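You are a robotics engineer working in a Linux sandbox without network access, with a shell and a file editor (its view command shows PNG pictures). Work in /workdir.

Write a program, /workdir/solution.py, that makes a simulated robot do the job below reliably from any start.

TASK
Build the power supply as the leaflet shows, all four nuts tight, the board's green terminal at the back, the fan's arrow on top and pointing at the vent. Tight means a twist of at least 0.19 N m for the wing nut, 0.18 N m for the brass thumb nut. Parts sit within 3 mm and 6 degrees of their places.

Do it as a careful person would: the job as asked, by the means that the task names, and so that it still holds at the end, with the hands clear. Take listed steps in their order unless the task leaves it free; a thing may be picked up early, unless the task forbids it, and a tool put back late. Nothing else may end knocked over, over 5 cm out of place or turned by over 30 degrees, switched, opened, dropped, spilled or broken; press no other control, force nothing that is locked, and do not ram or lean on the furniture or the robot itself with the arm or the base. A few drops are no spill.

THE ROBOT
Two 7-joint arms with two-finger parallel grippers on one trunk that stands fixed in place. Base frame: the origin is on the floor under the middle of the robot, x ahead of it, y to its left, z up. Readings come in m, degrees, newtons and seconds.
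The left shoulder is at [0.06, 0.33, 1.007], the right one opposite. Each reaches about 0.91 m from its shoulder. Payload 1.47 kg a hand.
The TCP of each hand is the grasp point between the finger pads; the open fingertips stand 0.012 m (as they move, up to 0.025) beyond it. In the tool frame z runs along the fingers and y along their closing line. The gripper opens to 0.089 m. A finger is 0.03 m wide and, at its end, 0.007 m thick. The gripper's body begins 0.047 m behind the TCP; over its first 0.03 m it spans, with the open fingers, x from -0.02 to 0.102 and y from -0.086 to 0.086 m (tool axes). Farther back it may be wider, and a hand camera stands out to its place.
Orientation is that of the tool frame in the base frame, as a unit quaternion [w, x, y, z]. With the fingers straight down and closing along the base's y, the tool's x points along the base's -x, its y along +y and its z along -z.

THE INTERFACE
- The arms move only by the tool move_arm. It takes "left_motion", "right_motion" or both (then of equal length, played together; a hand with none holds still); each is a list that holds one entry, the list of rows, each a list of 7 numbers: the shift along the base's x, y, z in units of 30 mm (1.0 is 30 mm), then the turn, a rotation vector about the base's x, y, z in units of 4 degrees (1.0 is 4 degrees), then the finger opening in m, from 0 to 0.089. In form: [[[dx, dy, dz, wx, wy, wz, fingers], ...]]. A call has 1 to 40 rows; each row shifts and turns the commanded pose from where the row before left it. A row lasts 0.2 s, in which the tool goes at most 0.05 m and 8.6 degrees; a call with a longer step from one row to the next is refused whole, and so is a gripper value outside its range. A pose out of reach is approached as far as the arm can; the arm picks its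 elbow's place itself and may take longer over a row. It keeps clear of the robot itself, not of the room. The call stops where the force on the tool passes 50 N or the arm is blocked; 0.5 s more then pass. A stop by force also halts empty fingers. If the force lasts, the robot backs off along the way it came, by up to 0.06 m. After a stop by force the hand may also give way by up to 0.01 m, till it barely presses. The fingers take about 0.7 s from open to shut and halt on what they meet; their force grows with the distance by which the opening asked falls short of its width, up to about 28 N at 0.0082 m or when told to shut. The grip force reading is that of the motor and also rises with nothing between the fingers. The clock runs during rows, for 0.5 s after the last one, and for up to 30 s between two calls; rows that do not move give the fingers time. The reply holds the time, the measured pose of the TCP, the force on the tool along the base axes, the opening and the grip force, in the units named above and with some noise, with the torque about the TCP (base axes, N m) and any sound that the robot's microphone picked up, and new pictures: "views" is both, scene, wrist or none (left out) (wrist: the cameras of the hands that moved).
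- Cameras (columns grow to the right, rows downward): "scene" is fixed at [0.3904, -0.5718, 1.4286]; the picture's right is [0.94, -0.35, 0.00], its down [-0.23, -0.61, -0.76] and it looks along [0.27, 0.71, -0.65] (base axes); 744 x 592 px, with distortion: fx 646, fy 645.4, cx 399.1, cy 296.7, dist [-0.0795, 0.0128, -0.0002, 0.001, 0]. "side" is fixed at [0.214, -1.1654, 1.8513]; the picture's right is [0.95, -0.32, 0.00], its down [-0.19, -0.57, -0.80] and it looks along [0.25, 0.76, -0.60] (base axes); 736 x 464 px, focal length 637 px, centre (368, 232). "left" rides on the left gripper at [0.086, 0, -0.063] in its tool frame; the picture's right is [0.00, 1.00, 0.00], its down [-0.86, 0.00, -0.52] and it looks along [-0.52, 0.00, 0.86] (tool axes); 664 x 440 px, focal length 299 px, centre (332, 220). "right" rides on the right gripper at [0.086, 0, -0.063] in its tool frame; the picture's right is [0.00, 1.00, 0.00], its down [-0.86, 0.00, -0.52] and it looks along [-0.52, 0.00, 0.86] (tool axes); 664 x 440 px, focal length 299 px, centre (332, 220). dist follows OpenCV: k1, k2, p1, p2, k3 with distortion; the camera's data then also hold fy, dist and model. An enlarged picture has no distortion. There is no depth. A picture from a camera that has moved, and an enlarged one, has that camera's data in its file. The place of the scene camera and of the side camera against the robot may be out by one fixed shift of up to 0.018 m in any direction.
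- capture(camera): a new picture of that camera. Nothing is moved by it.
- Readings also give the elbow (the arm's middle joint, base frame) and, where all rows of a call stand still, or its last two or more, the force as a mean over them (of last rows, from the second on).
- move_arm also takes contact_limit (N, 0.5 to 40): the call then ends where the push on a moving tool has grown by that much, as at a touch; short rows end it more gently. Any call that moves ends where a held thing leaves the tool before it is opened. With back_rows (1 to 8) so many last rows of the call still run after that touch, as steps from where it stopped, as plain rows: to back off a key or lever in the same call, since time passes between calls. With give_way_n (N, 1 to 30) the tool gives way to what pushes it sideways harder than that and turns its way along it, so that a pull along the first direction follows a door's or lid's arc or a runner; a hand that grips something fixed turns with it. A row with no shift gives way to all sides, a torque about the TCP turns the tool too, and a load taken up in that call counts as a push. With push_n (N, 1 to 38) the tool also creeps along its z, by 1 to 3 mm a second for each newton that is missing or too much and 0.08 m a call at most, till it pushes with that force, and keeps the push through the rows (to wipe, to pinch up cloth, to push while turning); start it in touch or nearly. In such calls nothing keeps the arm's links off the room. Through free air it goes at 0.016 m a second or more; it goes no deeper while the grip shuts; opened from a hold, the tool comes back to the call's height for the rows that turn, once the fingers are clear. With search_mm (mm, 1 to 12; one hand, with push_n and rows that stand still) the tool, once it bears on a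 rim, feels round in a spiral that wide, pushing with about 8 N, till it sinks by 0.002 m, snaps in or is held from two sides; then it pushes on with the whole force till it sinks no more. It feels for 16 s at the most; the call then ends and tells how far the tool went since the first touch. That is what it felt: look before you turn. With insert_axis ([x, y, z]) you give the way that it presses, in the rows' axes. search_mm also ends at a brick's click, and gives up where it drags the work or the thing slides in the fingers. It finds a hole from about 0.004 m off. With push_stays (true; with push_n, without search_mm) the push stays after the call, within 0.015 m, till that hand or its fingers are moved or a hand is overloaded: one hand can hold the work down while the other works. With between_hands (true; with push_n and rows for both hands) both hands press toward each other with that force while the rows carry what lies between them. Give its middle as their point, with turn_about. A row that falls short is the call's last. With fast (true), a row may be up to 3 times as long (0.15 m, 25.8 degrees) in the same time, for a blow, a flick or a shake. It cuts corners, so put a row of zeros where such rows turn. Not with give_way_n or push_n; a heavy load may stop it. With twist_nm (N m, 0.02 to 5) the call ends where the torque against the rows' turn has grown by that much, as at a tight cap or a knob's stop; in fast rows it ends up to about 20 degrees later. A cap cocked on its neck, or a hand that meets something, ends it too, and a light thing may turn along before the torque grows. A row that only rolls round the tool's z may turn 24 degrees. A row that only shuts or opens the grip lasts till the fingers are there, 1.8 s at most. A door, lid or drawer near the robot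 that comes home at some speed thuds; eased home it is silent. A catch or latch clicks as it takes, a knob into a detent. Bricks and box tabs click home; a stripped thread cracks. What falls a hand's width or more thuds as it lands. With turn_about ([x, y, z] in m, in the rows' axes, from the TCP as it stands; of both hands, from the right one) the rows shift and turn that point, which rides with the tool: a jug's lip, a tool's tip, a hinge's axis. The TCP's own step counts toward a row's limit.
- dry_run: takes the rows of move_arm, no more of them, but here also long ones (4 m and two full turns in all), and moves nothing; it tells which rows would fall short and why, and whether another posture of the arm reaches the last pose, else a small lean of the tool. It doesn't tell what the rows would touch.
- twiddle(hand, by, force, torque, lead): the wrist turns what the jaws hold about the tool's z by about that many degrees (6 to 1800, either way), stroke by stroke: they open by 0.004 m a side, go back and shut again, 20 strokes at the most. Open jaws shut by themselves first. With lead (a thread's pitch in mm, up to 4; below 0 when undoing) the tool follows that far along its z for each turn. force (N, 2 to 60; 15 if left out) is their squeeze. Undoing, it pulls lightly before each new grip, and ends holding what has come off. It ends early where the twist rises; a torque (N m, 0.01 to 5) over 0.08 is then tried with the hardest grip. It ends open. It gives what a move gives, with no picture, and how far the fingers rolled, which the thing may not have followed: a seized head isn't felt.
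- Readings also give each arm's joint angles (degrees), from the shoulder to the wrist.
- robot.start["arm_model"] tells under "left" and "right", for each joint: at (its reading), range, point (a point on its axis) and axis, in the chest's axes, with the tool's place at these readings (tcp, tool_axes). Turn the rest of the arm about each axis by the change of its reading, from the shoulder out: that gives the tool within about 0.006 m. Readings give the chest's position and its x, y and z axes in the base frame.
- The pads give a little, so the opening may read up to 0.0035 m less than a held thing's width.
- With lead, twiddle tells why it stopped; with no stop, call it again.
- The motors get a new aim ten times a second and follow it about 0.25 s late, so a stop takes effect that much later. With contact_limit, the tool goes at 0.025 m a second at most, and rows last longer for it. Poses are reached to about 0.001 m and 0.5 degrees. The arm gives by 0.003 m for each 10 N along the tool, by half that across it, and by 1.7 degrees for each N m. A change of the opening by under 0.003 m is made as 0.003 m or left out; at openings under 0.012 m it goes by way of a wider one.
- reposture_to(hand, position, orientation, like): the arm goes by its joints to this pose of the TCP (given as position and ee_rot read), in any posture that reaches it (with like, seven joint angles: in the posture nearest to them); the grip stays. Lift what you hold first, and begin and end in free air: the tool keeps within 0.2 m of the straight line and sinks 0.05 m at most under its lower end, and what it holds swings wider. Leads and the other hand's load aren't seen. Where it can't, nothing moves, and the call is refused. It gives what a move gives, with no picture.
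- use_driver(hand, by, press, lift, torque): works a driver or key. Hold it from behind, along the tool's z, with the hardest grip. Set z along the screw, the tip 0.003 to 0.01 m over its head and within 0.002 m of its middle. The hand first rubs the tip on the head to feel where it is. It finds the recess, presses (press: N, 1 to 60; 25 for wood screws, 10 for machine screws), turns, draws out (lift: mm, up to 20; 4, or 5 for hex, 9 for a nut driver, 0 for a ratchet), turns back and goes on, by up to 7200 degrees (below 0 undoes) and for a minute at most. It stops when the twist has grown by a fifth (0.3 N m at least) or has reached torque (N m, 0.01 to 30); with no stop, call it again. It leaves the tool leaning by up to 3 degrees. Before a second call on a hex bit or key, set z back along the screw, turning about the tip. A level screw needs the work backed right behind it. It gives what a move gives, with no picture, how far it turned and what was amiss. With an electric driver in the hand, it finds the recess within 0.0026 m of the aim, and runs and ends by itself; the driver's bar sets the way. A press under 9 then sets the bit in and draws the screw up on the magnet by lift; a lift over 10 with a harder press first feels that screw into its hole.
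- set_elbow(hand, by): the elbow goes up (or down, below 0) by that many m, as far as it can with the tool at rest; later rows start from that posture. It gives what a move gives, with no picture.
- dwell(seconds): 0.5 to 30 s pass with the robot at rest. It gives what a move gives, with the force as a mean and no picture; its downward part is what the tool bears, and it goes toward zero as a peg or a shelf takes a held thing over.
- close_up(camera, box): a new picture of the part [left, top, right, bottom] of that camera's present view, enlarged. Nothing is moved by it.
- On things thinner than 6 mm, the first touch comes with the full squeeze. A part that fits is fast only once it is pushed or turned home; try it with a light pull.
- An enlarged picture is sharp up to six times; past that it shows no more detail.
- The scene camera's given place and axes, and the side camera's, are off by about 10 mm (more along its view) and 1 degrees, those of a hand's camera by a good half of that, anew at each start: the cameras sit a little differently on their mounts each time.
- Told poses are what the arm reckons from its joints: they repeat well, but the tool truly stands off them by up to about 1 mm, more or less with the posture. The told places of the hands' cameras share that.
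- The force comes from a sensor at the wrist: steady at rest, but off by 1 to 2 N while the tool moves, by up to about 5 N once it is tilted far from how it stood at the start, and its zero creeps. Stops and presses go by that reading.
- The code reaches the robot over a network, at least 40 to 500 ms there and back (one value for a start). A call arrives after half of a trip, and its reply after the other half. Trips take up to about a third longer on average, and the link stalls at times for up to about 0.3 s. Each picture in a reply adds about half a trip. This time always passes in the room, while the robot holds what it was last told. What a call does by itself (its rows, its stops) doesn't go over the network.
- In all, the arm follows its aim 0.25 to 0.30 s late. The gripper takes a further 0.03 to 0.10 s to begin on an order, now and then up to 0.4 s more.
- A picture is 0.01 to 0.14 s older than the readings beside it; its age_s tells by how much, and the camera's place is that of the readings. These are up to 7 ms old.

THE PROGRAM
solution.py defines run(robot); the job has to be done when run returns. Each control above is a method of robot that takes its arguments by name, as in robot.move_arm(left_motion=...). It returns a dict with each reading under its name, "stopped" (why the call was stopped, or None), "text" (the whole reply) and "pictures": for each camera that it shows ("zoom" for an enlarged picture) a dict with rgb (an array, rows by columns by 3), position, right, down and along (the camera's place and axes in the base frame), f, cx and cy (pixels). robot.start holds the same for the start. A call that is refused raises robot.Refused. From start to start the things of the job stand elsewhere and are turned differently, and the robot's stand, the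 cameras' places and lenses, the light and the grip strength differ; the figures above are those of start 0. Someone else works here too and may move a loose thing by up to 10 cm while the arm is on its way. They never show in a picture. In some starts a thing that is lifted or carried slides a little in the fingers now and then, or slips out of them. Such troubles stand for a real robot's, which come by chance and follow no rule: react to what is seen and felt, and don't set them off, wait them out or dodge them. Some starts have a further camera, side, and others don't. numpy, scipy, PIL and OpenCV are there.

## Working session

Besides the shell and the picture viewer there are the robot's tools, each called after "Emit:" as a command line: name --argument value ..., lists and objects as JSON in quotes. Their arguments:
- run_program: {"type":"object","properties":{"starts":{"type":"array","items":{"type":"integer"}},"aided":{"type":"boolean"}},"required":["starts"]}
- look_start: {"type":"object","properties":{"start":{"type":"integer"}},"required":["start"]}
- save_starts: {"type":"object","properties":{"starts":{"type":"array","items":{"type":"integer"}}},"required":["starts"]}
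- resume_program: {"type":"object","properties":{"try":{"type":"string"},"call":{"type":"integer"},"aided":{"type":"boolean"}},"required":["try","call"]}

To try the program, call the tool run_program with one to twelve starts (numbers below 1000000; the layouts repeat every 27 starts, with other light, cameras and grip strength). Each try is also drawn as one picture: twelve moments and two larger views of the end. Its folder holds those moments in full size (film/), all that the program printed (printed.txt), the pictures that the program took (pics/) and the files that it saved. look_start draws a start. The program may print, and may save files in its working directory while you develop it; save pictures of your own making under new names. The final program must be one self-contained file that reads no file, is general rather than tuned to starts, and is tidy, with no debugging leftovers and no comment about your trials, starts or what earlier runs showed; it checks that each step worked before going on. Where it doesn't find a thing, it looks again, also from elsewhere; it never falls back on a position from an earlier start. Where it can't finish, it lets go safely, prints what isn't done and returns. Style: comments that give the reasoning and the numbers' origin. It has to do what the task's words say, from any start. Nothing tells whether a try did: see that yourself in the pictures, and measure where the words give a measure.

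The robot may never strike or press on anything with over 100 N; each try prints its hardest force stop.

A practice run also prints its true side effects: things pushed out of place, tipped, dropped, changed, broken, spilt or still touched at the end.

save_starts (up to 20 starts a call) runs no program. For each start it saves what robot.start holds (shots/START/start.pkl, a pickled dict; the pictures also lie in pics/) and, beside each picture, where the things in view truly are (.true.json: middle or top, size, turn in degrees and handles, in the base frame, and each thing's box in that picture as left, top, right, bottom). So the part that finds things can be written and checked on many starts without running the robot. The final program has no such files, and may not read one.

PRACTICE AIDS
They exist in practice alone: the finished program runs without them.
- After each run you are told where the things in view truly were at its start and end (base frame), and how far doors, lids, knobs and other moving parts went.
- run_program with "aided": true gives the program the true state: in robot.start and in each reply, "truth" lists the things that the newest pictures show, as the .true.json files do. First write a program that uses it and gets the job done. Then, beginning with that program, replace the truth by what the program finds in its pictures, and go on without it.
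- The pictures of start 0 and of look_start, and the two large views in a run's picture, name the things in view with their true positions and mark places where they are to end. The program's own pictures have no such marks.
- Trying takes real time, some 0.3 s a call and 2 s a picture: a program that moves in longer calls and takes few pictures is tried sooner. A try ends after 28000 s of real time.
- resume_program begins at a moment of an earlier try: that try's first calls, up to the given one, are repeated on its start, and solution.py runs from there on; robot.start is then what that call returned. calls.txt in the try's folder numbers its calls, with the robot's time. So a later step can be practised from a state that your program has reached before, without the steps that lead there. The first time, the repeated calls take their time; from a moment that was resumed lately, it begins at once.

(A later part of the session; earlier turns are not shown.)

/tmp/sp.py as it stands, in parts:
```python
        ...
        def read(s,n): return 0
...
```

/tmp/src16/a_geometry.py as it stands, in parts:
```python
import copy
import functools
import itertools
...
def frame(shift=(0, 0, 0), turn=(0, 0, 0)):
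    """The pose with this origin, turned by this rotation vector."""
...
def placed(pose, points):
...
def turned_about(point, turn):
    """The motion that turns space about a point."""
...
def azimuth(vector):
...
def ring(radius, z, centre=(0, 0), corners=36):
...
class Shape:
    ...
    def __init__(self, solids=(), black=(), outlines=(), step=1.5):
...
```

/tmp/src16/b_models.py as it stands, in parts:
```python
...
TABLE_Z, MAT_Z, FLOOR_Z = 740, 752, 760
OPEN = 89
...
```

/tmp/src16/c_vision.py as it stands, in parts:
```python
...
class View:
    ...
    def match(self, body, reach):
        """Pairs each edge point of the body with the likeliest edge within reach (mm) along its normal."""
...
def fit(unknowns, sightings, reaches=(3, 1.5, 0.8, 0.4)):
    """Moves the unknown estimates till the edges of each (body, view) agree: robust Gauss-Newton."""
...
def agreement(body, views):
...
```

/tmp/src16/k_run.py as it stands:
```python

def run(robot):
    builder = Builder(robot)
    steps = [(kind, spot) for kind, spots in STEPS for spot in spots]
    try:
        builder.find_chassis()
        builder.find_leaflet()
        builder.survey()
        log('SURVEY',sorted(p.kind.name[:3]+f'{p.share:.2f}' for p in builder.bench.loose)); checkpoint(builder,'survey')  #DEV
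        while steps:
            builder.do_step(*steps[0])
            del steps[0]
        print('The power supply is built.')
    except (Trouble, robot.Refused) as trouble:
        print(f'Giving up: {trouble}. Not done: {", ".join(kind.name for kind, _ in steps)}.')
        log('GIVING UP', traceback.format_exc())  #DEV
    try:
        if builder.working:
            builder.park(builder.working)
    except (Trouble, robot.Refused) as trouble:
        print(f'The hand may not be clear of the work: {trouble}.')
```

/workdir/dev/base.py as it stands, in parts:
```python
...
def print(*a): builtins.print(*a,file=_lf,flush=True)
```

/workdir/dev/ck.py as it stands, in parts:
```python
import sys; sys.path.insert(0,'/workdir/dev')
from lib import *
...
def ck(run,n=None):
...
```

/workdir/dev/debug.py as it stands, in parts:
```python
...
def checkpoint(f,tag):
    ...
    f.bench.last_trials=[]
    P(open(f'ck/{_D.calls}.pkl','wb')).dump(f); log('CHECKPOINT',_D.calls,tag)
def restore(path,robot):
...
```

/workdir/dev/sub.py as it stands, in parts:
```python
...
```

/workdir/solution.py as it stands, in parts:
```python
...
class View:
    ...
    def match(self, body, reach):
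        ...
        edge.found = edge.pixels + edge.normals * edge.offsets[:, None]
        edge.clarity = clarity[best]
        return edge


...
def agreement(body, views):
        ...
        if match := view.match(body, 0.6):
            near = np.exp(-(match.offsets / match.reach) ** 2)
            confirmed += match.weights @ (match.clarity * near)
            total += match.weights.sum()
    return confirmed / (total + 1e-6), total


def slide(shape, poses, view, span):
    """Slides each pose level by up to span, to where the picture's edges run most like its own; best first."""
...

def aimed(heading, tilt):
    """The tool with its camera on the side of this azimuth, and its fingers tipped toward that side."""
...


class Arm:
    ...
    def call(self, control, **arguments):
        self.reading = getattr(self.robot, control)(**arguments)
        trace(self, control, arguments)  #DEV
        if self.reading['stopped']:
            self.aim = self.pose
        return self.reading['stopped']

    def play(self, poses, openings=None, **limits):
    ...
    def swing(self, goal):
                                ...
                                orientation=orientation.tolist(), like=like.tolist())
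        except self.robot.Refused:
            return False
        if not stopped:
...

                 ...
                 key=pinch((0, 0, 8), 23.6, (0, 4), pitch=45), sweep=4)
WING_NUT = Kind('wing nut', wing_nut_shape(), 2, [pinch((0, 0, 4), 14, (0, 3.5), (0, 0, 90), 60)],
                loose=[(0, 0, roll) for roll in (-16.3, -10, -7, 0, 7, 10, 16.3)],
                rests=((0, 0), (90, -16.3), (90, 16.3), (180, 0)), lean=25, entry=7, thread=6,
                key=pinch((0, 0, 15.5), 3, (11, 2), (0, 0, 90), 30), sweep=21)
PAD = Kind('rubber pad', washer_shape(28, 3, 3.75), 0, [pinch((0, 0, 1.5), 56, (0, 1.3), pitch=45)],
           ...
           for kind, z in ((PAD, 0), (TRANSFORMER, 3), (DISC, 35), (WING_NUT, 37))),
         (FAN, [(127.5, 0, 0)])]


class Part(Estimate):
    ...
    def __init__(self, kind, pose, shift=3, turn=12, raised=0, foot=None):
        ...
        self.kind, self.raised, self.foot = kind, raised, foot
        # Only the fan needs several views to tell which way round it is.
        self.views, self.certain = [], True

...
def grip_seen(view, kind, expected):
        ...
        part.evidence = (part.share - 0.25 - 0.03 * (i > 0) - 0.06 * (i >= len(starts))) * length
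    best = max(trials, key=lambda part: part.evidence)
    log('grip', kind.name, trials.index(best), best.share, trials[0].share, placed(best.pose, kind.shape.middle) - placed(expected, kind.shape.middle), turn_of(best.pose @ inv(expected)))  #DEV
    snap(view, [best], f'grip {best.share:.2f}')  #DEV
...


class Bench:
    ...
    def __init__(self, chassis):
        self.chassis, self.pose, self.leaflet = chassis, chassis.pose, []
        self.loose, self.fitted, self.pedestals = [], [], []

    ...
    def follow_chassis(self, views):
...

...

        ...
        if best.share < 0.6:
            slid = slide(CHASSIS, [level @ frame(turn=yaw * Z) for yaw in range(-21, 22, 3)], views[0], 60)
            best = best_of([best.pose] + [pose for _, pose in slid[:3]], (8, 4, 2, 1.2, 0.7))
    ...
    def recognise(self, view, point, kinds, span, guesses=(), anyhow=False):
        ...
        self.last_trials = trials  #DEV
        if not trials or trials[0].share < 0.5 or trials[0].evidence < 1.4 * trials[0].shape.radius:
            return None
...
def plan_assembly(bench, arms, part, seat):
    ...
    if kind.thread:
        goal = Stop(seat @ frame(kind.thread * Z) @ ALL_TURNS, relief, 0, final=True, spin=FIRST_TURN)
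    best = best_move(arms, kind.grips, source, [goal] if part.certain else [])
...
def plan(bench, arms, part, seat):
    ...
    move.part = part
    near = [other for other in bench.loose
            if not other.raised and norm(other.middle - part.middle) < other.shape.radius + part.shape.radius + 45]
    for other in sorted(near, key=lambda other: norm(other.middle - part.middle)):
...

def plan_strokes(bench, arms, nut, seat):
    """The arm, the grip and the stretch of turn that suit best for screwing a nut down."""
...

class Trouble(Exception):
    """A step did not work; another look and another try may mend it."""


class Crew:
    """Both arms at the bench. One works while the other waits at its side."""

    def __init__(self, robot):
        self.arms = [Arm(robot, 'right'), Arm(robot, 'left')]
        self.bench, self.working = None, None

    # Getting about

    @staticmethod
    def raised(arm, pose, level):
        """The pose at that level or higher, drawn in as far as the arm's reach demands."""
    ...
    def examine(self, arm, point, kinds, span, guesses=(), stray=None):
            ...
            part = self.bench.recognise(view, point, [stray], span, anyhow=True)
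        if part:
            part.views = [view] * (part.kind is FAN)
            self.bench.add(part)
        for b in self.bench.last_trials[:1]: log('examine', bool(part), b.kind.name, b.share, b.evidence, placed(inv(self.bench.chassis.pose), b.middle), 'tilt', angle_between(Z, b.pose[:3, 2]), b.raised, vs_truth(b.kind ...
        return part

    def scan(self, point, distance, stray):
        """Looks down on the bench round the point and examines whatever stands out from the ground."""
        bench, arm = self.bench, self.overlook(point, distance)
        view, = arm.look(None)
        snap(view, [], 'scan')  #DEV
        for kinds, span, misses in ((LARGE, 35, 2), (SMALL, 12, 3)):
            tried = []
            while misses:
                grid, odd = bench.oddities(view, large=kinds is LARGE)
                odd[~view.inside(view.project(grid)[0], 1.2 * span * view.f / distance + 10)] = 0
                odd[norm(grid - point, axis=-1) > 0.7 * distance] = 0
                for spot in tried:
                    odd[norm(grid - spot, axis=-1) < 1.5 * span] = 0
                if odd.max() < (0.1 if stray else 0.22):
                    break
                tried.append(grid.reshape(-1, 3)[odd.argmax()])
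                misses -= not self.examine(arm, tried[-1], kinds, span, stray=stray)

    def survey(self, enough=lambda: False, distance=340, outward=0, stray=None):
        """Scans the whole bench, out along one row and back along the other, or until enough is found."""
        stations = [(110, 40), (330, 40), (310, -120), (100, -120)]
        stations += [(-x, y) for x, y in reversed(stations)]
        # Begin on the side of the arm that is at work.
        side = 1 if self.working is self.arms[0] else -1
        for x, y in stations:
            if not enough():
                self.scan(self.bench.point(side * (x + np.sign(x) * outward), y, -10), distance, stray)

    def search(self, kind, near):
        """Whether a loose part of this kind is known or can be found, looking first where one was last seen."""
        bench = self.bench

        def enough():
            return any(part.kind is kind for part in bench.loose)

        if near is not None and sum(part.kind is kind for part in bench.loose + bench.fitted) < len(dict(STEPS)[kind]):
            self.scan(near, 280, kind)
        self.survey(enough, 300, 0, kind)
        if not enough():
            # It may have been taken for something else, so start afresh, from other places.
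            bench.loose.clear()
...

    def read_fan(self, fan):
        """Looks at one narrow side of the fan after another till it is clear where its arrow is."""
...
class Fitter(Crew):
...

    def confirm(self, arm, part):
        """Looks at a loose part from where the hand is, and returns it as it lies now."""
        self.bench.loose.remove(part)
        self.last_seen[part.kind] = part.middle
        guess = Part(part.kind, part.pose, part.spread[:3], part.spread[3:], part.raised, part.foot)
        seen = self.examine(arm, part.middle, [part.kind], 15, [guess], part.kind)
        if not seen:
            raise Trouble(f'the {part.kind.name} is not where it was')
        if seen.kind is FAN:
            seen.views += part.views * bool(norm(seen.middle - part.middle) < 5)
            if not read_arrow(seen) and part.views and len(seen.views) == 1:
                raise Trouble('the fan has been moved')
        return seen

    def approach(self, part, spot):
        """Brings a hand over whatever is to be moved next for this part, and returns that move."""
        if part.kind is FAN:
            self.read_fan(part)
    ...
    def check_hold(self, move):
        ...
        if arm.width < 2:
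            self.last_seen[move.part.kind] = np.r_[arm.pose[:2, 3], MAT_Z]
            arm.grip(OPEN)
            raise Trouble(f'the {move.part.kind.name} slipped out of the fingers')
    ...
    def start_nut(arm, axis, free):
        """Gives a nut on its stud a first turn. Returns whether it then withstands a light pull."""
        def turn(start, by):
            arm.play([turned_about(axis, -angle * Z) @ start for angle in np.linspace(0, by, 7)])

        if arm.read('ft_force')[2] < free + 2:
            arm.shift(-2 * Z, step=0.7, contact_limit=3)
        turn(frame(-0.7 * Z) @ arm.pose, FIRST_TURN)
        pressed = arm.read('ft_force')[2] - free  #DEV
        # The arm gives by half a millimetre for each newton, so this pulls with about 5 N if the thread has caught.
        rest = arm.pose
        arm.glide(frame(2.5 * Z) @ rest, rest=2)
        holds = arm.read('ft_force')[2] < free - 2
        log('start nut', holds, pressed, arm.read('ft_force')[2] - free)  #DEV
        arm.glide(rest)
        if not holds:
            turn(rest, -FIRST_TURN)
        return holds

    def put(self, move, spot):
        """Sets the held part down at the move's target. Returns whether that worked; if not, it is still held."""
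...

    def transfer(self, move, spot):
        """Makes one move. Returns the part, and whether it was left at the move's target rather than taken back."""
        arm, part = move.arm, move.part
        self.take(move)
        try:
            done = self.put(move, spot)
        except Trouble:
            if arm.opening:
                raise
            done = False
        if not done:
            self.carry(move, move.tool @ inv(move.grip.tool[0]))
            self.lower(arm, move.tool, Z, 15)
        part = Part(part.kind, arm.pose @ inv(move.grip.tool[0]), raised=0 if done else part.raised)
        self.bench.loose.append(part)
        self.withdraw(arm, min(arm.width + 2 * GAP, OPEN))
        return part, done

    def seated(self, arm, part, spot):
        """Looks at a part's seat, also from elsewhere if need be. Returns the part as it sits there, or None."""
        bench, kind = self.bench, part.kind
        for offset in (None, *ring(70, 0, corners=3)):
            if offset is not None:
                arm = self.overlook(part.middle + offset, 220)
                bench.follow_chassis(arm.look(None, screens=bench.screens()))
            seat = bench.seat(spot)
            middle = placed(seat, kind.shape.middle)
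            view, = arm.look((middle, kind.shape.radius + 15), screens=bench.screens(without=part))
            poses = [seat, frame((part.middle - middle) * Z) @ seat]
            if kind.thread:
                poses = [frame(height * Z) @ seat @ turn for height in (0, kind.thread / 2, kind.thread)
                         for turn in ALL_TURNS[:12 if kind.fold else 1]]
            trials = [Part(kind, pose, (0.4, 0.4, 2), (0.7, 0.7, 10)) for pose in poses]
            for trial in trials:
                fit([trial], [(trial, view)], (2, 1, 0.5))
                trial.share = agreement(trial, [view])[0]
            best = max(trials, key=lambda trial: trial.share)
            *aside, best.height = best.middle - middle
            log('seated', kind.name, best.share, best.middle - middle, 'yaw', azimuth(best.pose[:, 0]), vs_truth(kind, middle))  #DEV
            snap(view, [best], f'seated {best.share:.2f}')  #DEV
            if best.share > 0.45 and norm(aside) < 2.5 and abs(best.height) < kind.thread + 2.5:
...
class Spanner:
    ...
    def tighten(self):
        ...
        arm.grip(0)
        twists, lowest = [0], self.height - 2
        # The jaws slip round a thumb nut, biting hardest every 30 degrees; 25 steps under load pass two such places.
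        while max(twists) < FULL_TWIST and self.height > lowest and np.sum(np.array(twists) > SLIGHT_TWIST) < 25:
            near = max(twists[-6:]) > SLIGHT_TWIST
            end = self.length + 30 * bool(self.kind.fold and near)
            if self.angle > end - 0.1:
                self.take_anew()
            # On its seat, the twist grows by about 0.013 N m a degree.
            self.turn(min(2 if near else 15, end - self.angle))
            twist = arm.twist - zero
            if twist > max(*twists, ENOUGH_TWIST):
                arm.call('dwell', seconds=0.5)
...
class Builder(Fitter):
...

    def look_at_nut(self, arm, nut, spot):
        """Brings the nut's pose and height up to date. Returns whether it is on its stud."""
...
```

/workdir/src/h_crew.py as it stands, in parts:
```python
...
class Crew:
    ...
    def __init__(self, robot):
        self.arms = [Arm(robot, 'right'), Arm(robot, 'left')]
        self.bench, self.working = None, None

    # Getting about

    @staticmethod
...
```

View /tmp/m.png

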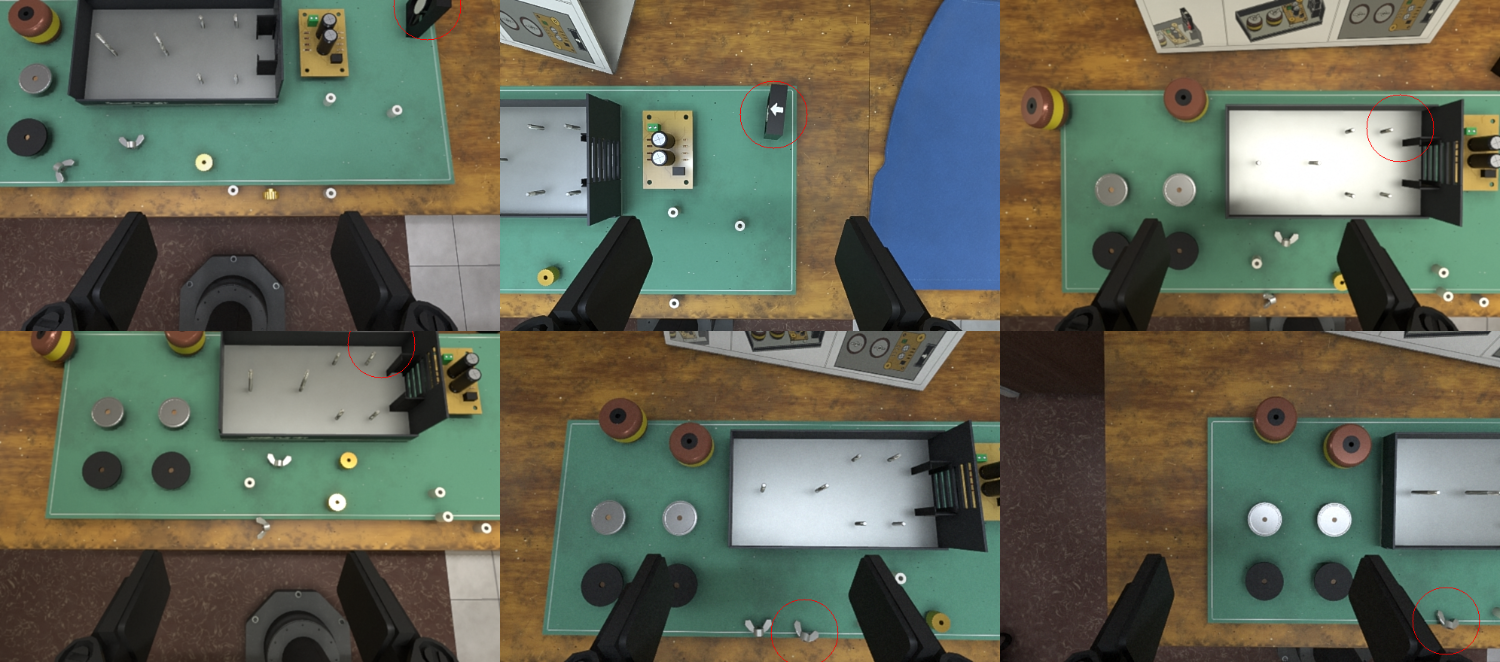

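```bash
cd /workdir; python - <<'E'
import glob,re,numpy as np
for r in sorted(glob.glob('runs/01[67]_*')):
    L=open(r+'/log.txt').read().split('\n')
    for i,l in enumerate(L):
        m=re.match(r'\[\d+s c\d+ p(\d+)\] grip ([a-z ]+) (\d+) ([\d.]+) ([\d.]+) \[(.*)\] \[(.*)\]',l)
        if m and 'held TRUE' in L[i+1]:
            d=np.array(re.search(r'TRUE\[(.*)\]',L[i+1])[1].split(),float); t=np.array(m[7].split(),float)
            if np.linalg.norm(d)>2.8 or float(m[4])<float(m[5]) or np.linalg.norm(t)>3.5: print(r[5:],m[1],m[2],m[3],m[4],m[5],np.array(m[6].split(),float).round(1),t.round(1),L[i+1].split('held')[1])
E
cat > /tmp/a.py <<'E'
import sys; sys.path.insert(0,'/workdir/dev')
from ck import *
import re
def share(B,view,kind,spot):
    seat=B.seat(spot); poses=[seat]
    if kind.thread: poses=[frame(h*Z)@seat@t for h in (0,3,6) for t in ALL_TURNS[:12 if kind.fold else 1]]
    T=[Part(kind,p,(.4,.4,2),(.7,.7,10)) for p in poses]
    for t in T: fit([t],[(t,view)],(2,1,.5))
    return max(agreement(t,[view])[0] for t in T)
R={}
steps=[(k,s) for k,ss in STEPS for s in ss]
for s in (138,145,148,158,160,24):
    run=f'017_start{s}'; L=open(f'/workdir/runs/{run}/log.txt').read().split('\n')
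    C=[re.search(r'p(\d+)\] CHECKPOINT (\d+)',l) for l in L if 'CHECKPOINT' in l][1:]
    for j,m in enumerate(C):
        B=ck(run,int(m[2])).bench; v,e=loadv(run,int(m[1])-1); v.screens+=B.screens()
        for k,sp in steps[j+1:]:
            if norm(np.subtract(sp,steps[j][1])[:2])<2 and sp[2]-steps[j][1][2]<34 and k is not THUMB_NUT and not (k is WING_NUT and steps[j][0] is not DISC) or steps[j][0] is BOARD and k in (FAN,THUMB_NUT): R.setdefault(k.name,[]).append(round(share(B,v,k,sp),2))
for k in R: print('empty',k,np.array(R[k]))
import collections; D=collections.defaultdict(list)
for f in glob.glob('/workdir/runs/01[67]_*/log.txt'):
    for m in re.finditer(r'seated ([a-z ]+) ([\d.]+)',open(f).read()): D[m[1]].append(float(m[2]))
for k in D: print('full',k,len(D[k]),np.sort(D[k])[:8])
E
python /tmp/a.py
```

```text
016_start1 58 wing nut 10 0.44 0.19 [-5.2 -0.2 -5.2] [-0.   0.5 -0.1]  TRUE[-1.7  0.5  5.7] t18 y142.0
016_start21 58 wing nut 1 0.75 0.70 [-1.6 -0.   1.2] [ 1.  -0.1 -5.2]  TRUE[0.9 0.  1.1] t0 y-130.0
016_start6 67 wing nut 23 0.76 0.22 [ 9.8 -1.   0.7] [-3.7  8.   1.2]  TRUE[ 2.4 -0.9  2.9] t28 y-37.0
016_start8 64 wing nut 24 0.59 0.08 [-8.3 -0.5  1.7] [  1.6 -45.   -2.9]  TRUE[ 3.2 -1.2 11.6] t52 y13.0
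017_start136 69 fan 0 0.71 0.71 [0.6 0.  1.3] [0.2 5.6 0. ]  TRUE[-0.7  0.   1.8] t0 y-162.0
017_start138 146 wing nut 21 0.41 0.30 [ 3.6  0.1 -2.9] [ 0.6 -9.6  1.7]  TRUE[-12.4  -2.4  -4. ] t99 y20.0
017_start138 192 fan 19 0.71 0.90 [-6.1  0.2  9.2] [-0.2 18.3 -0. ]  TRUE[-0.2 -4.2 10.7] t90 y109.0
017_start142 60 spacer 9 0.93 0.94 [ 1.2 -0.  -1.6] [-0.1 -0.2  0. ]  TRUE[-1.  -0.5 -1.5] t0 y-72.0
017_start142 77 thumb nut 17 0.78 0.80 [-0.4  0.   0.1] [ 0.1 -2.  -0.1]  TRUE[-1.   1.4 -0.9] t17 y-164.0
017_start145 61 thumb nut 12 0.80 0.68 [-2.2  0.   1.9] [-0.  -6.4  0. ]  TRUE[ 0.4 -1.2  0.4] t6 y-67.0
017_start145 89 wing nut 0 0.77 0.77 [-0.4 -0.  -0.5] [ 3.1 -0.5 -3.7]  TRUE[-0.1 -1.5  1.2] t2 y-35.0
017_start151 110 wing nut 13 0.87 0.77 [ 0.6 -0.1  0.4] [-6.3 -1.4  0.5]  TRUE[-0.2 -0.5 -0.3] t89 y75.0
017_start152 100 thumb nut 16 0.55 0.43 [  4.2   0.1 -14.2] [  0.8 -29.6   0.2]  TRUE[-0.5  0.3 -0.2] t0 y-142.0
017_start152 167 thumb nut 18 0.52 0.15 [ 5.  -0.1 -8.7] [ 0.  18.1 -0. ]  TRUE[ 1.4 -1.6  5.7] t27 y-156.0
017_start153 83 thumb nut 3 0.73 0.69 [-1.8  0.1  1.7] [ 0.1 -0.3  0.1]  TRUE[0.6 1.8 2.5] t1 y-66.0
empty thumb nut [0.04 0.08 0.04 0.09 0.04 0.09 0.02 0.09 0.08 0.11 0.07 0.1 ]
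empty fan [0.33 0.32 0.32 0.33 0.16 0.33]
empty transformer [0.06 0.22 0.09 0.23 0.13 0.21 0.11 0.2  0.14 0.26 0.12 0.19]
empty steel disc [0.09 0.07 0.08 0.07 0.32 0.08 0.05 0.07 0.07 0.06 0.05 0.06]
empty wing nut [0.07 0.05 0.08 0.08 0.07 0.06 0.07 0.07 0.08 0.06 0.07 0.07]
full rubber pad 27 [0.86 0.9  0.9  0.93 0.93 0.95 0.95 0.95]
full transformer 27 [0.82 0.84 0.85 0.85 0.86 0.86 0.86 0.86]
full steel disc 27 [0.81 0.88 0.9  0.91 0.92 0.93 0.93 0.93]
full wing nut 99 [0.61 0.62 0.62 0.62 0.63 0.64 0.67 0.67]
full spacer 61 [0.54 0.55 0.58 0.6  0.63 0.67 0.68 0.68]
full board 14 [0.89 0.89 0.89 0.89 0.89 0.9  0.91 0.93]
full thumb nut 75 [0.06 0.08 0.11 0.13 0.17 0.19 0.21 0.24]
full fan 9 [0.45 0.51 0.61 0.62 0.64 0.66 0.75 0.98]
```

```bash
cd /workdir; rm -rf /tmp/src17; cp -r src /tmp/src17; head -22 src/a_geometry.py; grep -A12 "def wing_nut_shape" src/b_models.py; cat > /tmp/e.py <<'E'
import sys; sys.path.insert(0,'/workdir/dev')
from sub import *
# vision
sub('c','''        edge.clarity = clarity[best]
''','''        edge.clarity = clarity[best]
        edge.confirmed = edge.clarity * np.exp(-(edge.offsets / edge.reach) ** 2)
''')
sub('c','''            near = np.exp(-(match.offsets / match.reach) ** 2)
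            confirmed += match.weights @ (match.clarity * near)
''','''            confirmed += match.weights @ match.confirmed
''')
sub('c','''def slide(shape''','''def weakest_agreement(body, view):
    """The least share confirmed among the edges that run any one way; lines on the bench confirm only one way."""
    match = view.match(body, 0.6)
    weights = match.weights * (ring(1, 0)[:, :2] @ match.normals.T) ** 2
    return (weights @ match.confirmed / (weights.sum(1) + 1e-6)).min()


def slide(shape''')
# arm
sub('h','''class Trouble(Exception):
    """A step did not work; another look and another try may mend it."""


''','')
sub('d','''def aimed(''','''class Trouble(Exception):
    """A step did not work; another look and another try may mend it."""


@contextlib.contextmanager
def attempt():
    """Reports a trouble and lets the work go on."""
    try:
        yield
    except Trouble as trouble:
        print(f'A setback: {trouble}.')
        log('TROUBLE', trouble)  #DEV


def aimed(''')
sub('d','''        self.reading = getattr(self.robot, control)(**arguments)
''','''        try:
            self.reading = getattr(self.robot, control)(**arguments)
        except self.robot.Refused as refusal:
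            self.aim = self.pose
            raise Trouble(f'a move was refused: {refusal}') from None
''')
sub('d','''        except self.robot.Refused:
            return False''','''        except Trouble:
            return False''')
# kinds
sub('e','''                loose=[(0, 0, roll) for roll in (-16.3, -10, -7, 0, 7, 10, 16.3)],
                rests=((0, 0), (90, -16.3), (90, 16.3), (180, 0)), lean=25, entry=7, thread=6,
''','''                rests=((0, 0), (90, -16.3), (90, 16.3), (118, 0), (43, 90), (180, 0)), lean=25, entry=7, thread=6,
''')
sub('e','''(0, 0, 90), 60)],
                rests=((0, 0), (90, -16.3)''','''(0, 0, 90), 60)], loose=[(0, 0, 0)],
                rests=((0, 0), (90, -16.3)''')
sub('e','''         (FAN, [(127.5, 0, 0)])]
''','''         (FAN, [(127.5, 0, 0)])]
KIT = {kind: len(spots) for kind, spots in STEPS}
''')
sub('e','''        # Only the fan needs''','''        # How well a picture confirms it, and whether it has already been moved to free mat.
        self.share, self.evidence, self.cleared = 0, 0, False
        # Only the fan needs''')
# bench
sub('f','''    best = max(trials, key=lambda part: part.evidence)
    log('grip\'''','''    best = max((part for part in trials if part.share >= trials[0].share), key=lambda part: part.evidence)
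    log('grip\'''')
sub('f','views[0], 60)','views[0], 110)')
between('f','''        if not trials or trials[0].share < 0.5''',None,'''        best = trials[0] if trials and trials[0].share > 0.5 else None
        # What is half hidden is easily taken for something else.
        if not best or view.shows(best.shape.points, best.shape, best.pose).mean() < 0.55:
            return None
        # A part that is seen just where it is known to lie needs less proof.
        needed = 0.7 if any(norm(guess.middle - best.middle) < 2 for guess in guesses) else 1.4
        return best if best.evidence > needed * best.shape.radius and weakest_agreement(best, view) > 0.44 else None

    def add(self, part):
        """Notes a loose part, unless something better known is in that place. Returns whether it was noted."""
        def near(others):
            return [other for other in others
                    if norm(other.middle - part.middle) < 0.6 * max(other.shape.radius, part.shape.radius)]

        rivals = near(self.loose)
        if (any(other.kind is part.kind for other in near(self.fitted))
                or any(other.kind is not part.kind and other.evidence > part.evidence for other in rivals)):
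            return False
        self.loose = [other for other in self.loose if other not in rivals] + [part]
        if part.raised:
            # The pedestal stays behind as an obstacle. It is hidden under the part, so a little smaller.
            plate = placed(part.pose, part.shape.solids[0] * (0.8, 0.8, 0))
            self.pedestals = [other for other in self.pedestals if norm(other.mean(0) - plate.mean(0)) > 15]
            self.pedestals.append(np.vstack([plate, plate - part.raised * Z]))
        return True

    def forget(self, part):
        """Strikes a loose part off, noting where to look for it first."""
        self.loose.remove(part)
        self.lost.append((part.kind, part.middle))

    def missing(self, kind):
        """How many of the kit's parts of this kind are not accounted for."""
        return KIT[kind] - sum(part.kind is kind for part in self.loose + self.fitted)

    def doubtful(self):
        """The loose parts whose outline may be a chance pattern, the worst first."""
        return sorted((part for part in self.loose if part.share < 0.76), key=lambda part: part.share)
''')
sub('f','self.loose, self.fitted, self.pedestals = [], [], []','self.loose, self.fitted, self.pedestals, self.lost = [], [], [], []')
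# plan
sub('g','final=True, spin=FIRST_TURN)','final=True, spin=FIRST_TURN + 15)')
sub('g','''    if kind.thread:
        goal =''','''    if kind.thread:
        # A nut comes tight up to 45 degrees past the angle at which it was put on, so the hand must reach that too.
        goal =''')
sub('g','''    near = [other for other in bench.loose
            if not other.raised and norm(other.middle - part.middle) < other.shape.radius + part.shape.radius + 45]''','''    near = [other for other in bench.loose if not (other.raised or other.cleared)
            and norm(other.middle - part.middle) < other.shape.radius + part.shape.radius + 45]''')
between('g','def plan_strokes',None,'''def plan_strokes(bench, arms, nut, seat, last):
    """The arm, the grip and the stretch of turn that suit best for screwing a nut down, or for the last stroke."""
    kind, grips, best = nut.kind, nut.kind.keys, SimpleNamespace(cost=np.inf)
    stop = Stop(frame(seat[:3, 3], azimuth(nut.pose[:, 0]) * Z) @ inv(ALL_TURNS), bench.relief(bench.bodies(nut)), 0)
    # Short strokes take long, but far out the hand can only lean toward the nut from the arm's side.
    extras = {length: 400 / length for length in ((180, 90) if kind.fold else (240, 180, 120, 75, 45))}
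    if kind.fold and last:
        # This one begins on the wings' faces, or failing that across their tips.
        extras[30] = np.tile(np.r_[-2, [np.inf] * 5, 2, [np.inf] * 5], 2)[:, None]
    for arm in arms:
        # The twist is read about the TCP, so that is best kept on the nut's axis.
        costs = stop.table(arm, grips, kind.sweep)[0] + grips.cost + norm(grips.tool[:, :2, 3], axis=1) / 8
        for length, extra in extras.items():
            count = (length + OVERRUN * bool(kind.fold)) // 15 + 1
            means = np.mean([np.roll(costs, -i, axis=0) for i in range(count)], axis=0) + extra
            first, i = np.unravel_index(means.argmin(), means.shape)
            if means.min() < best.cost:
                best = SimpleNamespace(cost=means.min(), arm=arm, tool=stop.poses[first] @ grips.tool[i], length=length,
                                       angle=-15 * first % length, width=grips.width[i])
    return best if np.isfinite(best.cost) else None
''')
sub('g','''SIGHT =''','''OVERRUN = 30  # by which a stroke may go on to tighten a wing nut, which can't be taken anew at just any angle
SIGHT =''')
# crew
sub('h','''        if part:
            part.views = [view] * (part.kind is FAN)
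            self.bench.add(part)
''','''        if part and not self.bench.add(part):
            part = None
        if part and part.kind is FAN:
            part.views = [view]
''')
between('h','    def scan(','    def read_fan','''    def scan(self, point, distance, stray):
        """Looks down on the bench round the point and examines whatever stands out from the ground."""
        bench, arm = self.bench, self.overlook(point, distance)
        view, = arm.look(None)
        snap(view, [], 'scan')  #DEV
        for group, span, misses in ((LARGE, 35, 2), (SMALL, 12, 3)):
            kinds, tried = [kind for kind in group if sum(part.kind is kind for part in bench.fitted) < KIT[kind]], []
            while kinds and misses and (not stray or bench.missing(stray) > 0):
                grid, odd = bench.oddities(view, large=group is LARGE)
                odd[~view.inside(view.project(grid)[0], 1.2 * span * view.f / distance + 10)] = 0
                odd[norm(grid - point, axis=-1) > 0.7 * distance] = 0
                for spot in tried:
                    odd[norm(grid - spot, axis=-1) < 1.5 * span] = 0
                if odd.max() < (0.1 if stray in group else 0.22):
                    break
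                tried.append(grid.reshape(-1, 3)[odd.argmax()])
                misses -= not self.examine(arm, tried[-1], kinds, span, stray=stray)
        for part in bench.doubtful():
            if bench.missing(part.kind) < 0:
                bench.loose.remove(part)

    def survey(self, distance=340, outward=0, stray=None):
        """Scans the whole bench, out along one row and back along the other, or until the stray kind is complete."""
        stations = [(110, 40), (330, 40), (310, -120), (100, -120)]
        stations += [(-x, y) for x, y in reversed(stations)]
        # Begin on the side of the arm that is at work.
        side = 1 if self.working is self.arms[0] else -1
        for x, y in stations:
            if not stray or self.bench.missing(stray) > 0:
                with attempt():
                    self.scan(self.bench.point(side * (x + np.sign(x) * outward), y, -10), distance, stray)

    def search(self, kind):
        """The loose part of this kind that is nearest to the working hand; None if none can be found."""
        bench = self.bench
        # Whatever has gone from sight may still be in the hand's way.
        while bench.lost:
            stray, place = bench.lost.pop()
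            if bench.missing(stray) > 0:
                self.scan(place, 280, stray)
        for distance, outward in ((300, 0), (290, 70), (320, -50)):
            if not any(part.kind is kind for part in bench.loose):
                if outward:
                    # It may have been taken for something else, so start afresh, from other places.
                    bench.loose.clear()
                    self.survey(distance + 40, outward / 2)
                self.survey(distance, outward, kind)
        return min((part for part in bench.loose if part.kind is kind), default=None,
                   key=lambda part: norm(part.middle - self.working.aim[:3, 3]))

''')
# fitter
between('i','    def __init__(self, robot):','    def approach','''    def confirm(self, arm, part):
        """Looks at a loose part from where the hand is, and returns it as it lies now."""
        self.bench.forget(part)
        guess = Part(part.kind, part.pose, part.spread[:3], part.spread[3:], part.raised, part.foot)
        seen = self.examine(arm, part.middle, [part.kind], 15, [guess], part.kind)
        if not seen:
            raise Trouble(f'the {part.kind.name} is not where it was')
        self.bench.lost.pop()
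        unmoved = bool(norm(seen.middle - part.middle) < 5)
        seen.cleared = part.cleared and unmoved
        if seen.kind is FAN:
            seen.views += part.views * unmoved
            if not read_arrow(seen) and part.views and not unmoved:
                raise Trouble('the fan has been moved')
        return seen

''')
sub('i','''        self.bench.loose.remove(part)
        raise Trouble(f'there is no way''','''        for other in {part, *self.bench.doubtful()} & {*self.bench.loose}:
            self.bench.forget(other)
        raise Trouble(f'there is no way''')
sub('i','''            self.last_seen[move.part.kind] = np.r_[arm.pose[:2, 3], MAT_Z]
''','''            self.bench.lost.append((move.part.kind, np.r_[arm.pose[:2, 3], MAT_Z]))
''')
between('i','''        """Gives a nut on its stud a first turn.''','    def put(','''        """Gives a nut on its stud a first turn. Returns whether it then withstands a light pull."""
        if arm.read('ft_force')[2] < free + 2:
            arm.shift(-2 * Z, step=0.7, contact_limit=3)
        start = frame(-0.7 * Z) @ arm.pose
        arm.play([turned_about(axis, -angle * Z) @ start for angle in np.linspace(0, FIRST_TURN, 7)])
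        pulls = [arm.read('ft_force')[2] - free]  #DEV
        # The arm gives by half a millimetre for each newton. Pull in steps, since 9 N would lift the chassis.
        rest = arm.pose
        for lift in (2, 3.5, 5, 6.5):
            arm.glide(frame(lift * Z) @ rest, rest=2)
            pulls.append(arm.read('ft_force')[2] - free)  #DEV
            if arm.read('ft_force')[2] < free - 3.5:
                log('start nut True', pulls)  #DEV
                arm.glide(rest)
                return True
        log('start nut False', pulls)  #DEV
        return False

''')
between('i','    def transfer(',None,'''    def transfer(self, move, spot):
        """Makes one move. A part that can't be left at the move's target is taken back."""
        arm, part, done = move.arm, move.part, False
        self.take(move)
        with attempt():
            done = self.put(move, spot)
        if not (done or arm.opening):
            with attempt():
                self.carry(move, move.tool @ inv(move.grip.tool[0]))
        if arm.opening:
            return
        if not done:
            # Should the way back have been blocked, this sets it down where the hand is.
            self.lower(arm, frame(Z * (move.tool - arm.aim)[2, 3]) @ arm.aim, Z, 15)
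        left = Part(part.kind, arm.pose @ inv(move.grip.tool[0]), raised=0 if done else part.raised)
        left.cleared = done
        self.bench.loose.append(left)
        self.withdraw(arm, min(arm.width + 2 * GAP, OPEN))
        if done and move.target.final:
            self.bench.forget(left)
        else:
            self.confirm(arm, left)

    def seated(self, kind, spot):
        """Looks at a seat, also from elsewhere if need be. Returns the part as it sits there, or None."""
        bench, arm = self.bench, self.working
        from_here = bool(norm((arm.aim - bench.seat(spot))[:2, 3]) < 70)
        for offset in [None] * from_here + [*ring(70, 0, corners=3)]:
            if offset is not None:
                arm = self.overlook(bench.seat(spot)[:3, 3] + offset, 250)
                bench.follow_chassis(arm.look(None, screens=bench.screens()))
            seat = bench.seat(spot)
            middle = placed(seat, kind.shape.middle)
            view, = arm.look((middle, kind.shape.radius + 15), screens=bench.screens())
            # Also try it higher up, where a nut starts and where anything else may have stuck.
            trials = [Part(kind, frame(height * Z) @ seat @ turn, (0.4, 0.4, 2), (0.7, 0.7, 10))
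                      for height in np.linspace(0, kind.thread or kind.drop, 3)
                      for turn in ALL_TURNS[:12 if kind.fold == 2 else 1]]
            for trial in trials:
                fit([trial], [(trial, view)], (2, 1, 0.5))
                trial.share = agreement(trial, [view])[0]
            best = max(trials, key=lambda trial: trial.share)
            *aside, best.height = best.middle - middle
            log('seated', kind.name, best.share, best.middle - middle, 'yaw', azimuth(best.pose[:, 0]), vs_truth(kind, middle))  #DEV
            snap(view, [best], f'seated {best.share:.2f}')  #DEV
            # An empty seat confirms a third of the outline at most.
            if best.share > 0.43 and norm(aside) < 2.5 and abs(best.height) < kind.thread + 2.5:
                return best
        return None

    def fit_part(self, kind, spot):
        """Gets one part of this kind onto its seat and returns it."""
        for _ in range(16):
            move = None
            with attempt():
                if not (part := self.search(kind)):
                    break
                move = self.approach(part, spot)
                self.transfer(move, spot)
            # Even a part that slipped out may have landed on its seat, and a mishap may have shifted the chassis.
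            with attempt():
                if move and move.target.final and (part := self.seated(kind, spot)):
                    self.bench.fitted.append(part)
                    self.bench.lost.clear()
                    return part
        raise Trouble(f'no {kind.name} could be brought to its place')
''')
# screw
between('j','''        twists, lowest = [0]''','''            # On its seat, the twist''','''        twists, lowest = [0], self.height - 2
        # The jaws slip round a thumb nut, biting hardest every 30 degrees; 25 steps under load pass two such places.
        while max(twists) < FULL_TWIST and self.height > lowest and np.sum(np.array(twists) > SLIGHT_TWIST) < 25:
            near = max(twists[-6:]) > SLIGHT_TWIST
            end = self.length + OVERRUN * bool(self.kind.fold and near)
            if self.angle > end - 0.1:
                # Wings under load lag behind the jaws, so it takes a new look to grip them again.
                if self.kind.fold and end % 90:
                    break
                self.take_anew()
''')
between('j','    def look_at_nut',None,'''    def look_at_nut(self, nut, spot):
        """Brings the nut's pose and height up to date. Returns whether it is on its stud."""
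        self.bench.follow_chassis(self.working.look(None, screens=self.bench.screens()))
        if seen := self.seated(nut.kind, spot):
            nut.pose, nut.height = seen.pose, seen.height
        return bool(seen)

    def spanner_for(self, nut, spot, arms, last):
        """Brings a hand over the nut, ready to turn it."""
        seat = self.bench.seat(spot)
        if not (strokes := plan_strokes(self.bench, arms, nut, seat, last)):
            raise Trouble(f'no hand can turn the {nut.kind.name}')
        spanner = Spanner(strokes, nut, seat[:3, 3])
        log('strokes', strokes.arm.side, strokes.length, strokes.cost, 'tilt', tilt_of(strokes.tool), 'angle', spanner.angle)  #DEV
        self.travel(spanner.arm, self.hover(spanner.arm, spanner.pose(spanner.length / 2), 30))
        return spanner

    def work(self, spanner, counted):
        """Grips the nut, turns it and lets go. Returns the greatest twist."""
        arm, kind, tool = spanner.arm, spanner.kind, spanner.pose(spanner.angle)
        arm.glide(frame(Z * (arm.aim - tool)[2, 3]) @ tool, spanner.opening, rest=3)
        try:
            if self.lower(arm, tool, Z, 6) > 2.5:
                raise Trouble(f'the fingers landed on the {kind.name}')
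            arm.grip(0)
            # A hand that leans far holds only one wing well, so it leaves the tightening to a stroke of its own.
            if counted and kind.fold and spanner.length == 90 and spanner.height > 1:
                spanner.run_down(0.02)
                return SLIGHT_TWIST
            spanner.run_down(0.1 if counted else 1)
            twist = spanner.tighten()  #DEV
            return overtighten(spanner) or twist  #DEV
            return spanner.tighten()
        finally:
            self.withdraw(arm, spanner.opening)

    def screw(self, nut, spot):
        """Screws a started nut down. Returns whether it is tight on its seat; None if it has left its stud."""
        # Counting the turns tells what is left of the thread; pictures tell it only to a millimetre.
        left = nut.kind.thread - FIRST_TURN / 360
        for _ in range(7):
            with attempt():
                arm = self.spanner_for(nut, spot, self.arms, left == 0).arm
                if not self.look_at_nut(nut, spot):
                    return None
                if counted := left is not None:
                    nut.height = left
                spanner, left = self.spanner_for(nut, spot, [arm], left == 0), None
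                twist = self.work(spanner, counted)
                if not self.look_at_nut(nut, spot):
                    return None
                if twist >= SLIGHT_TWIST and nut.height < 2.5:
                    if twist > ENOUGH_TWIST + 0.05 * bool(nut.kind.fold):
                        return True
                    left = 0
        return False

    def do_step(self, kind, spot):
        """Fits one part. Returns False for a nut that is on its stud but could not be tightened."""
        for _ in range(3):
            part = self.fit_part(kind, spot)
            checkpoint(self, kind.name)  #DEV
            tight = not kind.thread or self.screw(part, spot)
            if tight is not None:
                return tight
            self.bench.fitted.remove(part)
            self.bench.lost.append((kind, part.middle))
        raise Trouble(f'the {kind.name} does not stay on its stud')
''')
open('/workdir/src/k_run.py','w').write('''

def run(robot):
    builder = Builder(robot)
    undone = [(kind, spot) for kind, spots in STEPS for spot in spots]
    try:
        builder.find_chassis()
        builder.find_leaflet()
        builder.survey()
        log('SURVEY',sorted(p.kind.name[:3]+f'{p.share:.2f}' for p in builder.bench.loose))  #DEV
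        # A part that has been overlooked could be run into, so look for it now.
        for kind in KIT:
            builder.survey(300, stray=kind)
        log('SURVEY',sorted(p.kind.name[:3]+f'{p.share:.2f}' for p in builder.bench.loose)); checkpoint(builder,'survey')  #DEV
        for step in undone.copy():
            if builder.do_step(*step):
                undone.remove(step)
    except Trouble as trouble:
        print(f'Giving up: {trouble}.')
        log('GIVING UP', traceback.format_exc())  #DEV
    for _ in range(3):
        with attempt():
            if builder.working:
                builder.park(builder.working)
    print(f'Not done: {", ".join(kind.name for kind, _ in undone)}.' if undone else 'The power supply is built.')
''')
sub('a','import copy\n','import contextlib\nimport copy\n')
E
python /tmp/e.py; python dev/build.py debug stage1 b16; python -m pyflakes solution.py 2>/dev/null | head; cat dev/tstroke.py
```

```text
import copy
import functools
import itertools
from types import SimpleNamespace

import cv2
import numpy as np
from numpy.linalg import inv, norm
from scipy.linalg import block_diag
from scipy.spatial import ConvexHull
from scipy.spatial.transform import Rotation

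# ---------------------------------------------------------------------------
# Geometry. Millimetres and degrees throughout; a pose is a 4 x 4 matrix.
# ---------------------------------------------------------------------------

X, Y, Z = np.eye(3)


def frame(shift=(0, 0, 0), turn=(0, 0, 0)):
    """The pose with this origin, turned by this rotation vector."""
    pose = np.eye(4)
def wing_nut_shape():
    outline = [(5.2, 1.4), (11.9, 5.2), (17.8, 12.1), (16.9, 17.8), (11, 17.8), (5.2, 7.7)]
    wings = [np.array([(x, side * y, z) for y, z in outline for x in (-1.5, 1.5)]) for side in (-1, 1)]
    return Shape([lathe([(7.05, 0), (7.05, 8.1)], corners=24), *wings], outlines=holes(3.3, 8.1), step=1)


def transformer_shape():
    shoulder = [(23.7 + 6.3 * np.sin(a), 7.9 - 7.9 * np.cos(a)) for a in np.radians([0, 30, 60, 90])]
    body = lathe(shoulder + [(r, 32.2 - z) for r, z in shoulder], corners=48)
    tape = [(ring(30.4, z), ring(1, 0)) for z in (10.2, 22.3)]
    return Shape([body], outlines=holes(3.7, 32.2) + holes(12, 32.2) + tape, step=4)


2012 lines
import sys; sys.path.insert(0,'/workdir/dev')
from tplan import *
for i in map(int,sys.argv[1:]):
    arms,B=world(i); out=f'{i}:'; t0=time.process_time()
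    for k,seats in STEPS:
        for s in seats:
            seat=B.chassis.pose@frame(s); part=[p for p in B.loose if p.kind is k][0]
            B.loose.remove(part); part.pose=seat@frame(turn=Z*np.random.rand()*360*bool(k.thread)); B.fitted.append(part)
            if k.thread:
                m=plan_strokes(B,arms,part,seat)
                out+=f" | {m.arm.side[0]} c{m.cost:.1f} L{m.length} t{-tilt(m.tool)}" if m else ' FAIL'
    print(out,f'[{time.process_time()-t0:.0f}s]')
```

```bash
cd /workdir; cat > /tmp/e.py <<'E'
import sys; sys.path.insert(0,'/workdir/dev')
from sub import *
sub('h','while kinds and misses and (not stray or bench.missing(stray) > 0):','while kinds and misses:')
sub('h','self.scan(place, 280, stray)','self.scan(place + next(self.asides), 280, stray)')
sub('h','''        self.bench, self.working = None, None
''','''        self.bench, self.working = None, None
        # A second look is never taken from the same place, where it would be fooled in the same way.
        self.asides = itertools.cycle(ring(45, 0, corners=5)[[0, 2, 4, 1, 3]])
''')
between('i','''        guess = Part(part.kind, part.pose, part.spread''','''        self.bench.lost.pop()''','''        for span in (15, 30):
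            if span > 15:
                # Glare or a dark ground may hide it from here.
                arm = self.overlook(part.middle + next(self.asides), 230)
            guess = Part(part.kind, part.pose, part.spread[:3], part.spread[3:], part.raised, part.foot)
            if seen := self.examine(arm, part.middle, [part.kind], span, [guess], part.kind):
                break
        else:
            raise Trouble(f'the {part.kind.name} is not where it was')
''')
sub('i','Looks at a loose part from where the hand is, and','Looks at a loose part from where the hand is, else from above, and')
E
python /tmp/e.py; cat > dev/twing.py <<'E'
import sys; sys.path.insert(0,'/workdir/dev')
from tplan import *
rng=np.random.default_rng(int(sys.argv[1]))
for i in map(int,sys.argv[1:]):
  arms,B=world(i)
  for k,seats in STEPS[:6]:
    for s in seats:
        part=[p for p in B.loose if p.kind is k][0]; B.loose.remove(part); part.pose=B.seat(s); B.fitted.append(part)
  B.loose=[p for p in B.loose if p.kind is FAN]; k=WING_NUT
  for n,rest in enumerate([(118,0),(118,0),(43,90),(180,0),(90,16.3)]):
    seat=B.seat(STEPS[6][1][n%2]); t0=time.process_time()
    part=Part(k,standing(k.shape,frame(turn=Z*rng.random()*360)@k.all_round([rest],360)[0],B.point(rng.uniform(-150,200),rng.uniform(-170,-130),-8))); B.loose.append(part); o=''
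    for _ in range(6):
        m=plan(B,arms,part,seat)
        if m is None: o+='FAIL'; break
        o+=('*' if m.target.give==5 else '')+f"{m.arm.side[0]}{m.cost:.0f}({-tilt(m.tool)},{-tilt(m.end@m.grip.tool[0])},w{m.grip.width[0]:.0f}) "
        if m.target.final:
            part.pose=frame(-6*Z)@m.end@frame(turn=7*Z); s=plan_strokes(B,arms,part,seat,True); o+=f'last {s.arm.side[0]} L{s.length} t{-tilt(s.tool)} c{s.cost:.1f}'
            break
        m.part.pose=settle(k,m.end); m.part.cleared=True
    B.loose.remove(part); print(i,rest,o,f'[{time.process_time()-t0:.0f}s]',flush=True)
E
python dev/twing.py 7 24 > /tmp/o1 & python dev/twing.py 18 1 >/tmp/o2; wait; cat /tmp/o1 /tmp/o2
```

```text
7 (118, 0) *r14(0,0,w36) FAIL [9s]
7 (118, 0) *l14(0,0,w35) FAIL [9s]
7 (43, 90) l3(2,45,w14) last l L30 t0 c-1.5 [0s]
7 (180, 0) *l14(5,5,w14) FAIL [10s]
7 (90, 16.3) *l14(5,5,w30) FAIL [2s]
24 (118, 0) *r14(0,0,w35) FAIL [7s]
24 (118, 0) *r14(0,0,w36) FAIL [7s]
24 (43, 90) r3(-13,30,w14) last r L30 t30 c1.3 [0s]
24 (180, 0) *l13(5,5,w14) FAIL [9s]
24 (90, 16.3) *l16(0,0,w35) FAIL [2s]
18 (118, 0) *r14(0,0,w36) FAIL [8s]
18 (118, 0) *r14(0,0,w36) FAIL [7s]
18 (43, 90) l4(-13,30,w14) last l L30 t15 c-0.6 [0s]
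18 (180, 0) *l13(5,5,w14) FAIL [8s]
18 (90, 16.3) *r15(0,0,w29) FAIL [1s]
1 (118, 0) *r14(0,0,w36) FAIL [8s]
1 (118, 0) *r14(0,0,w36) FAIL [9s]
1 (43, 90) l4(-13,30,w14) last l L30 t15 c-0.7 [0s]
1 (180, 0) *r13(5,5,w14) FAIL [10s]
1 (90, 16.3) *r15(0,0,w30) FAIL [2s]
```

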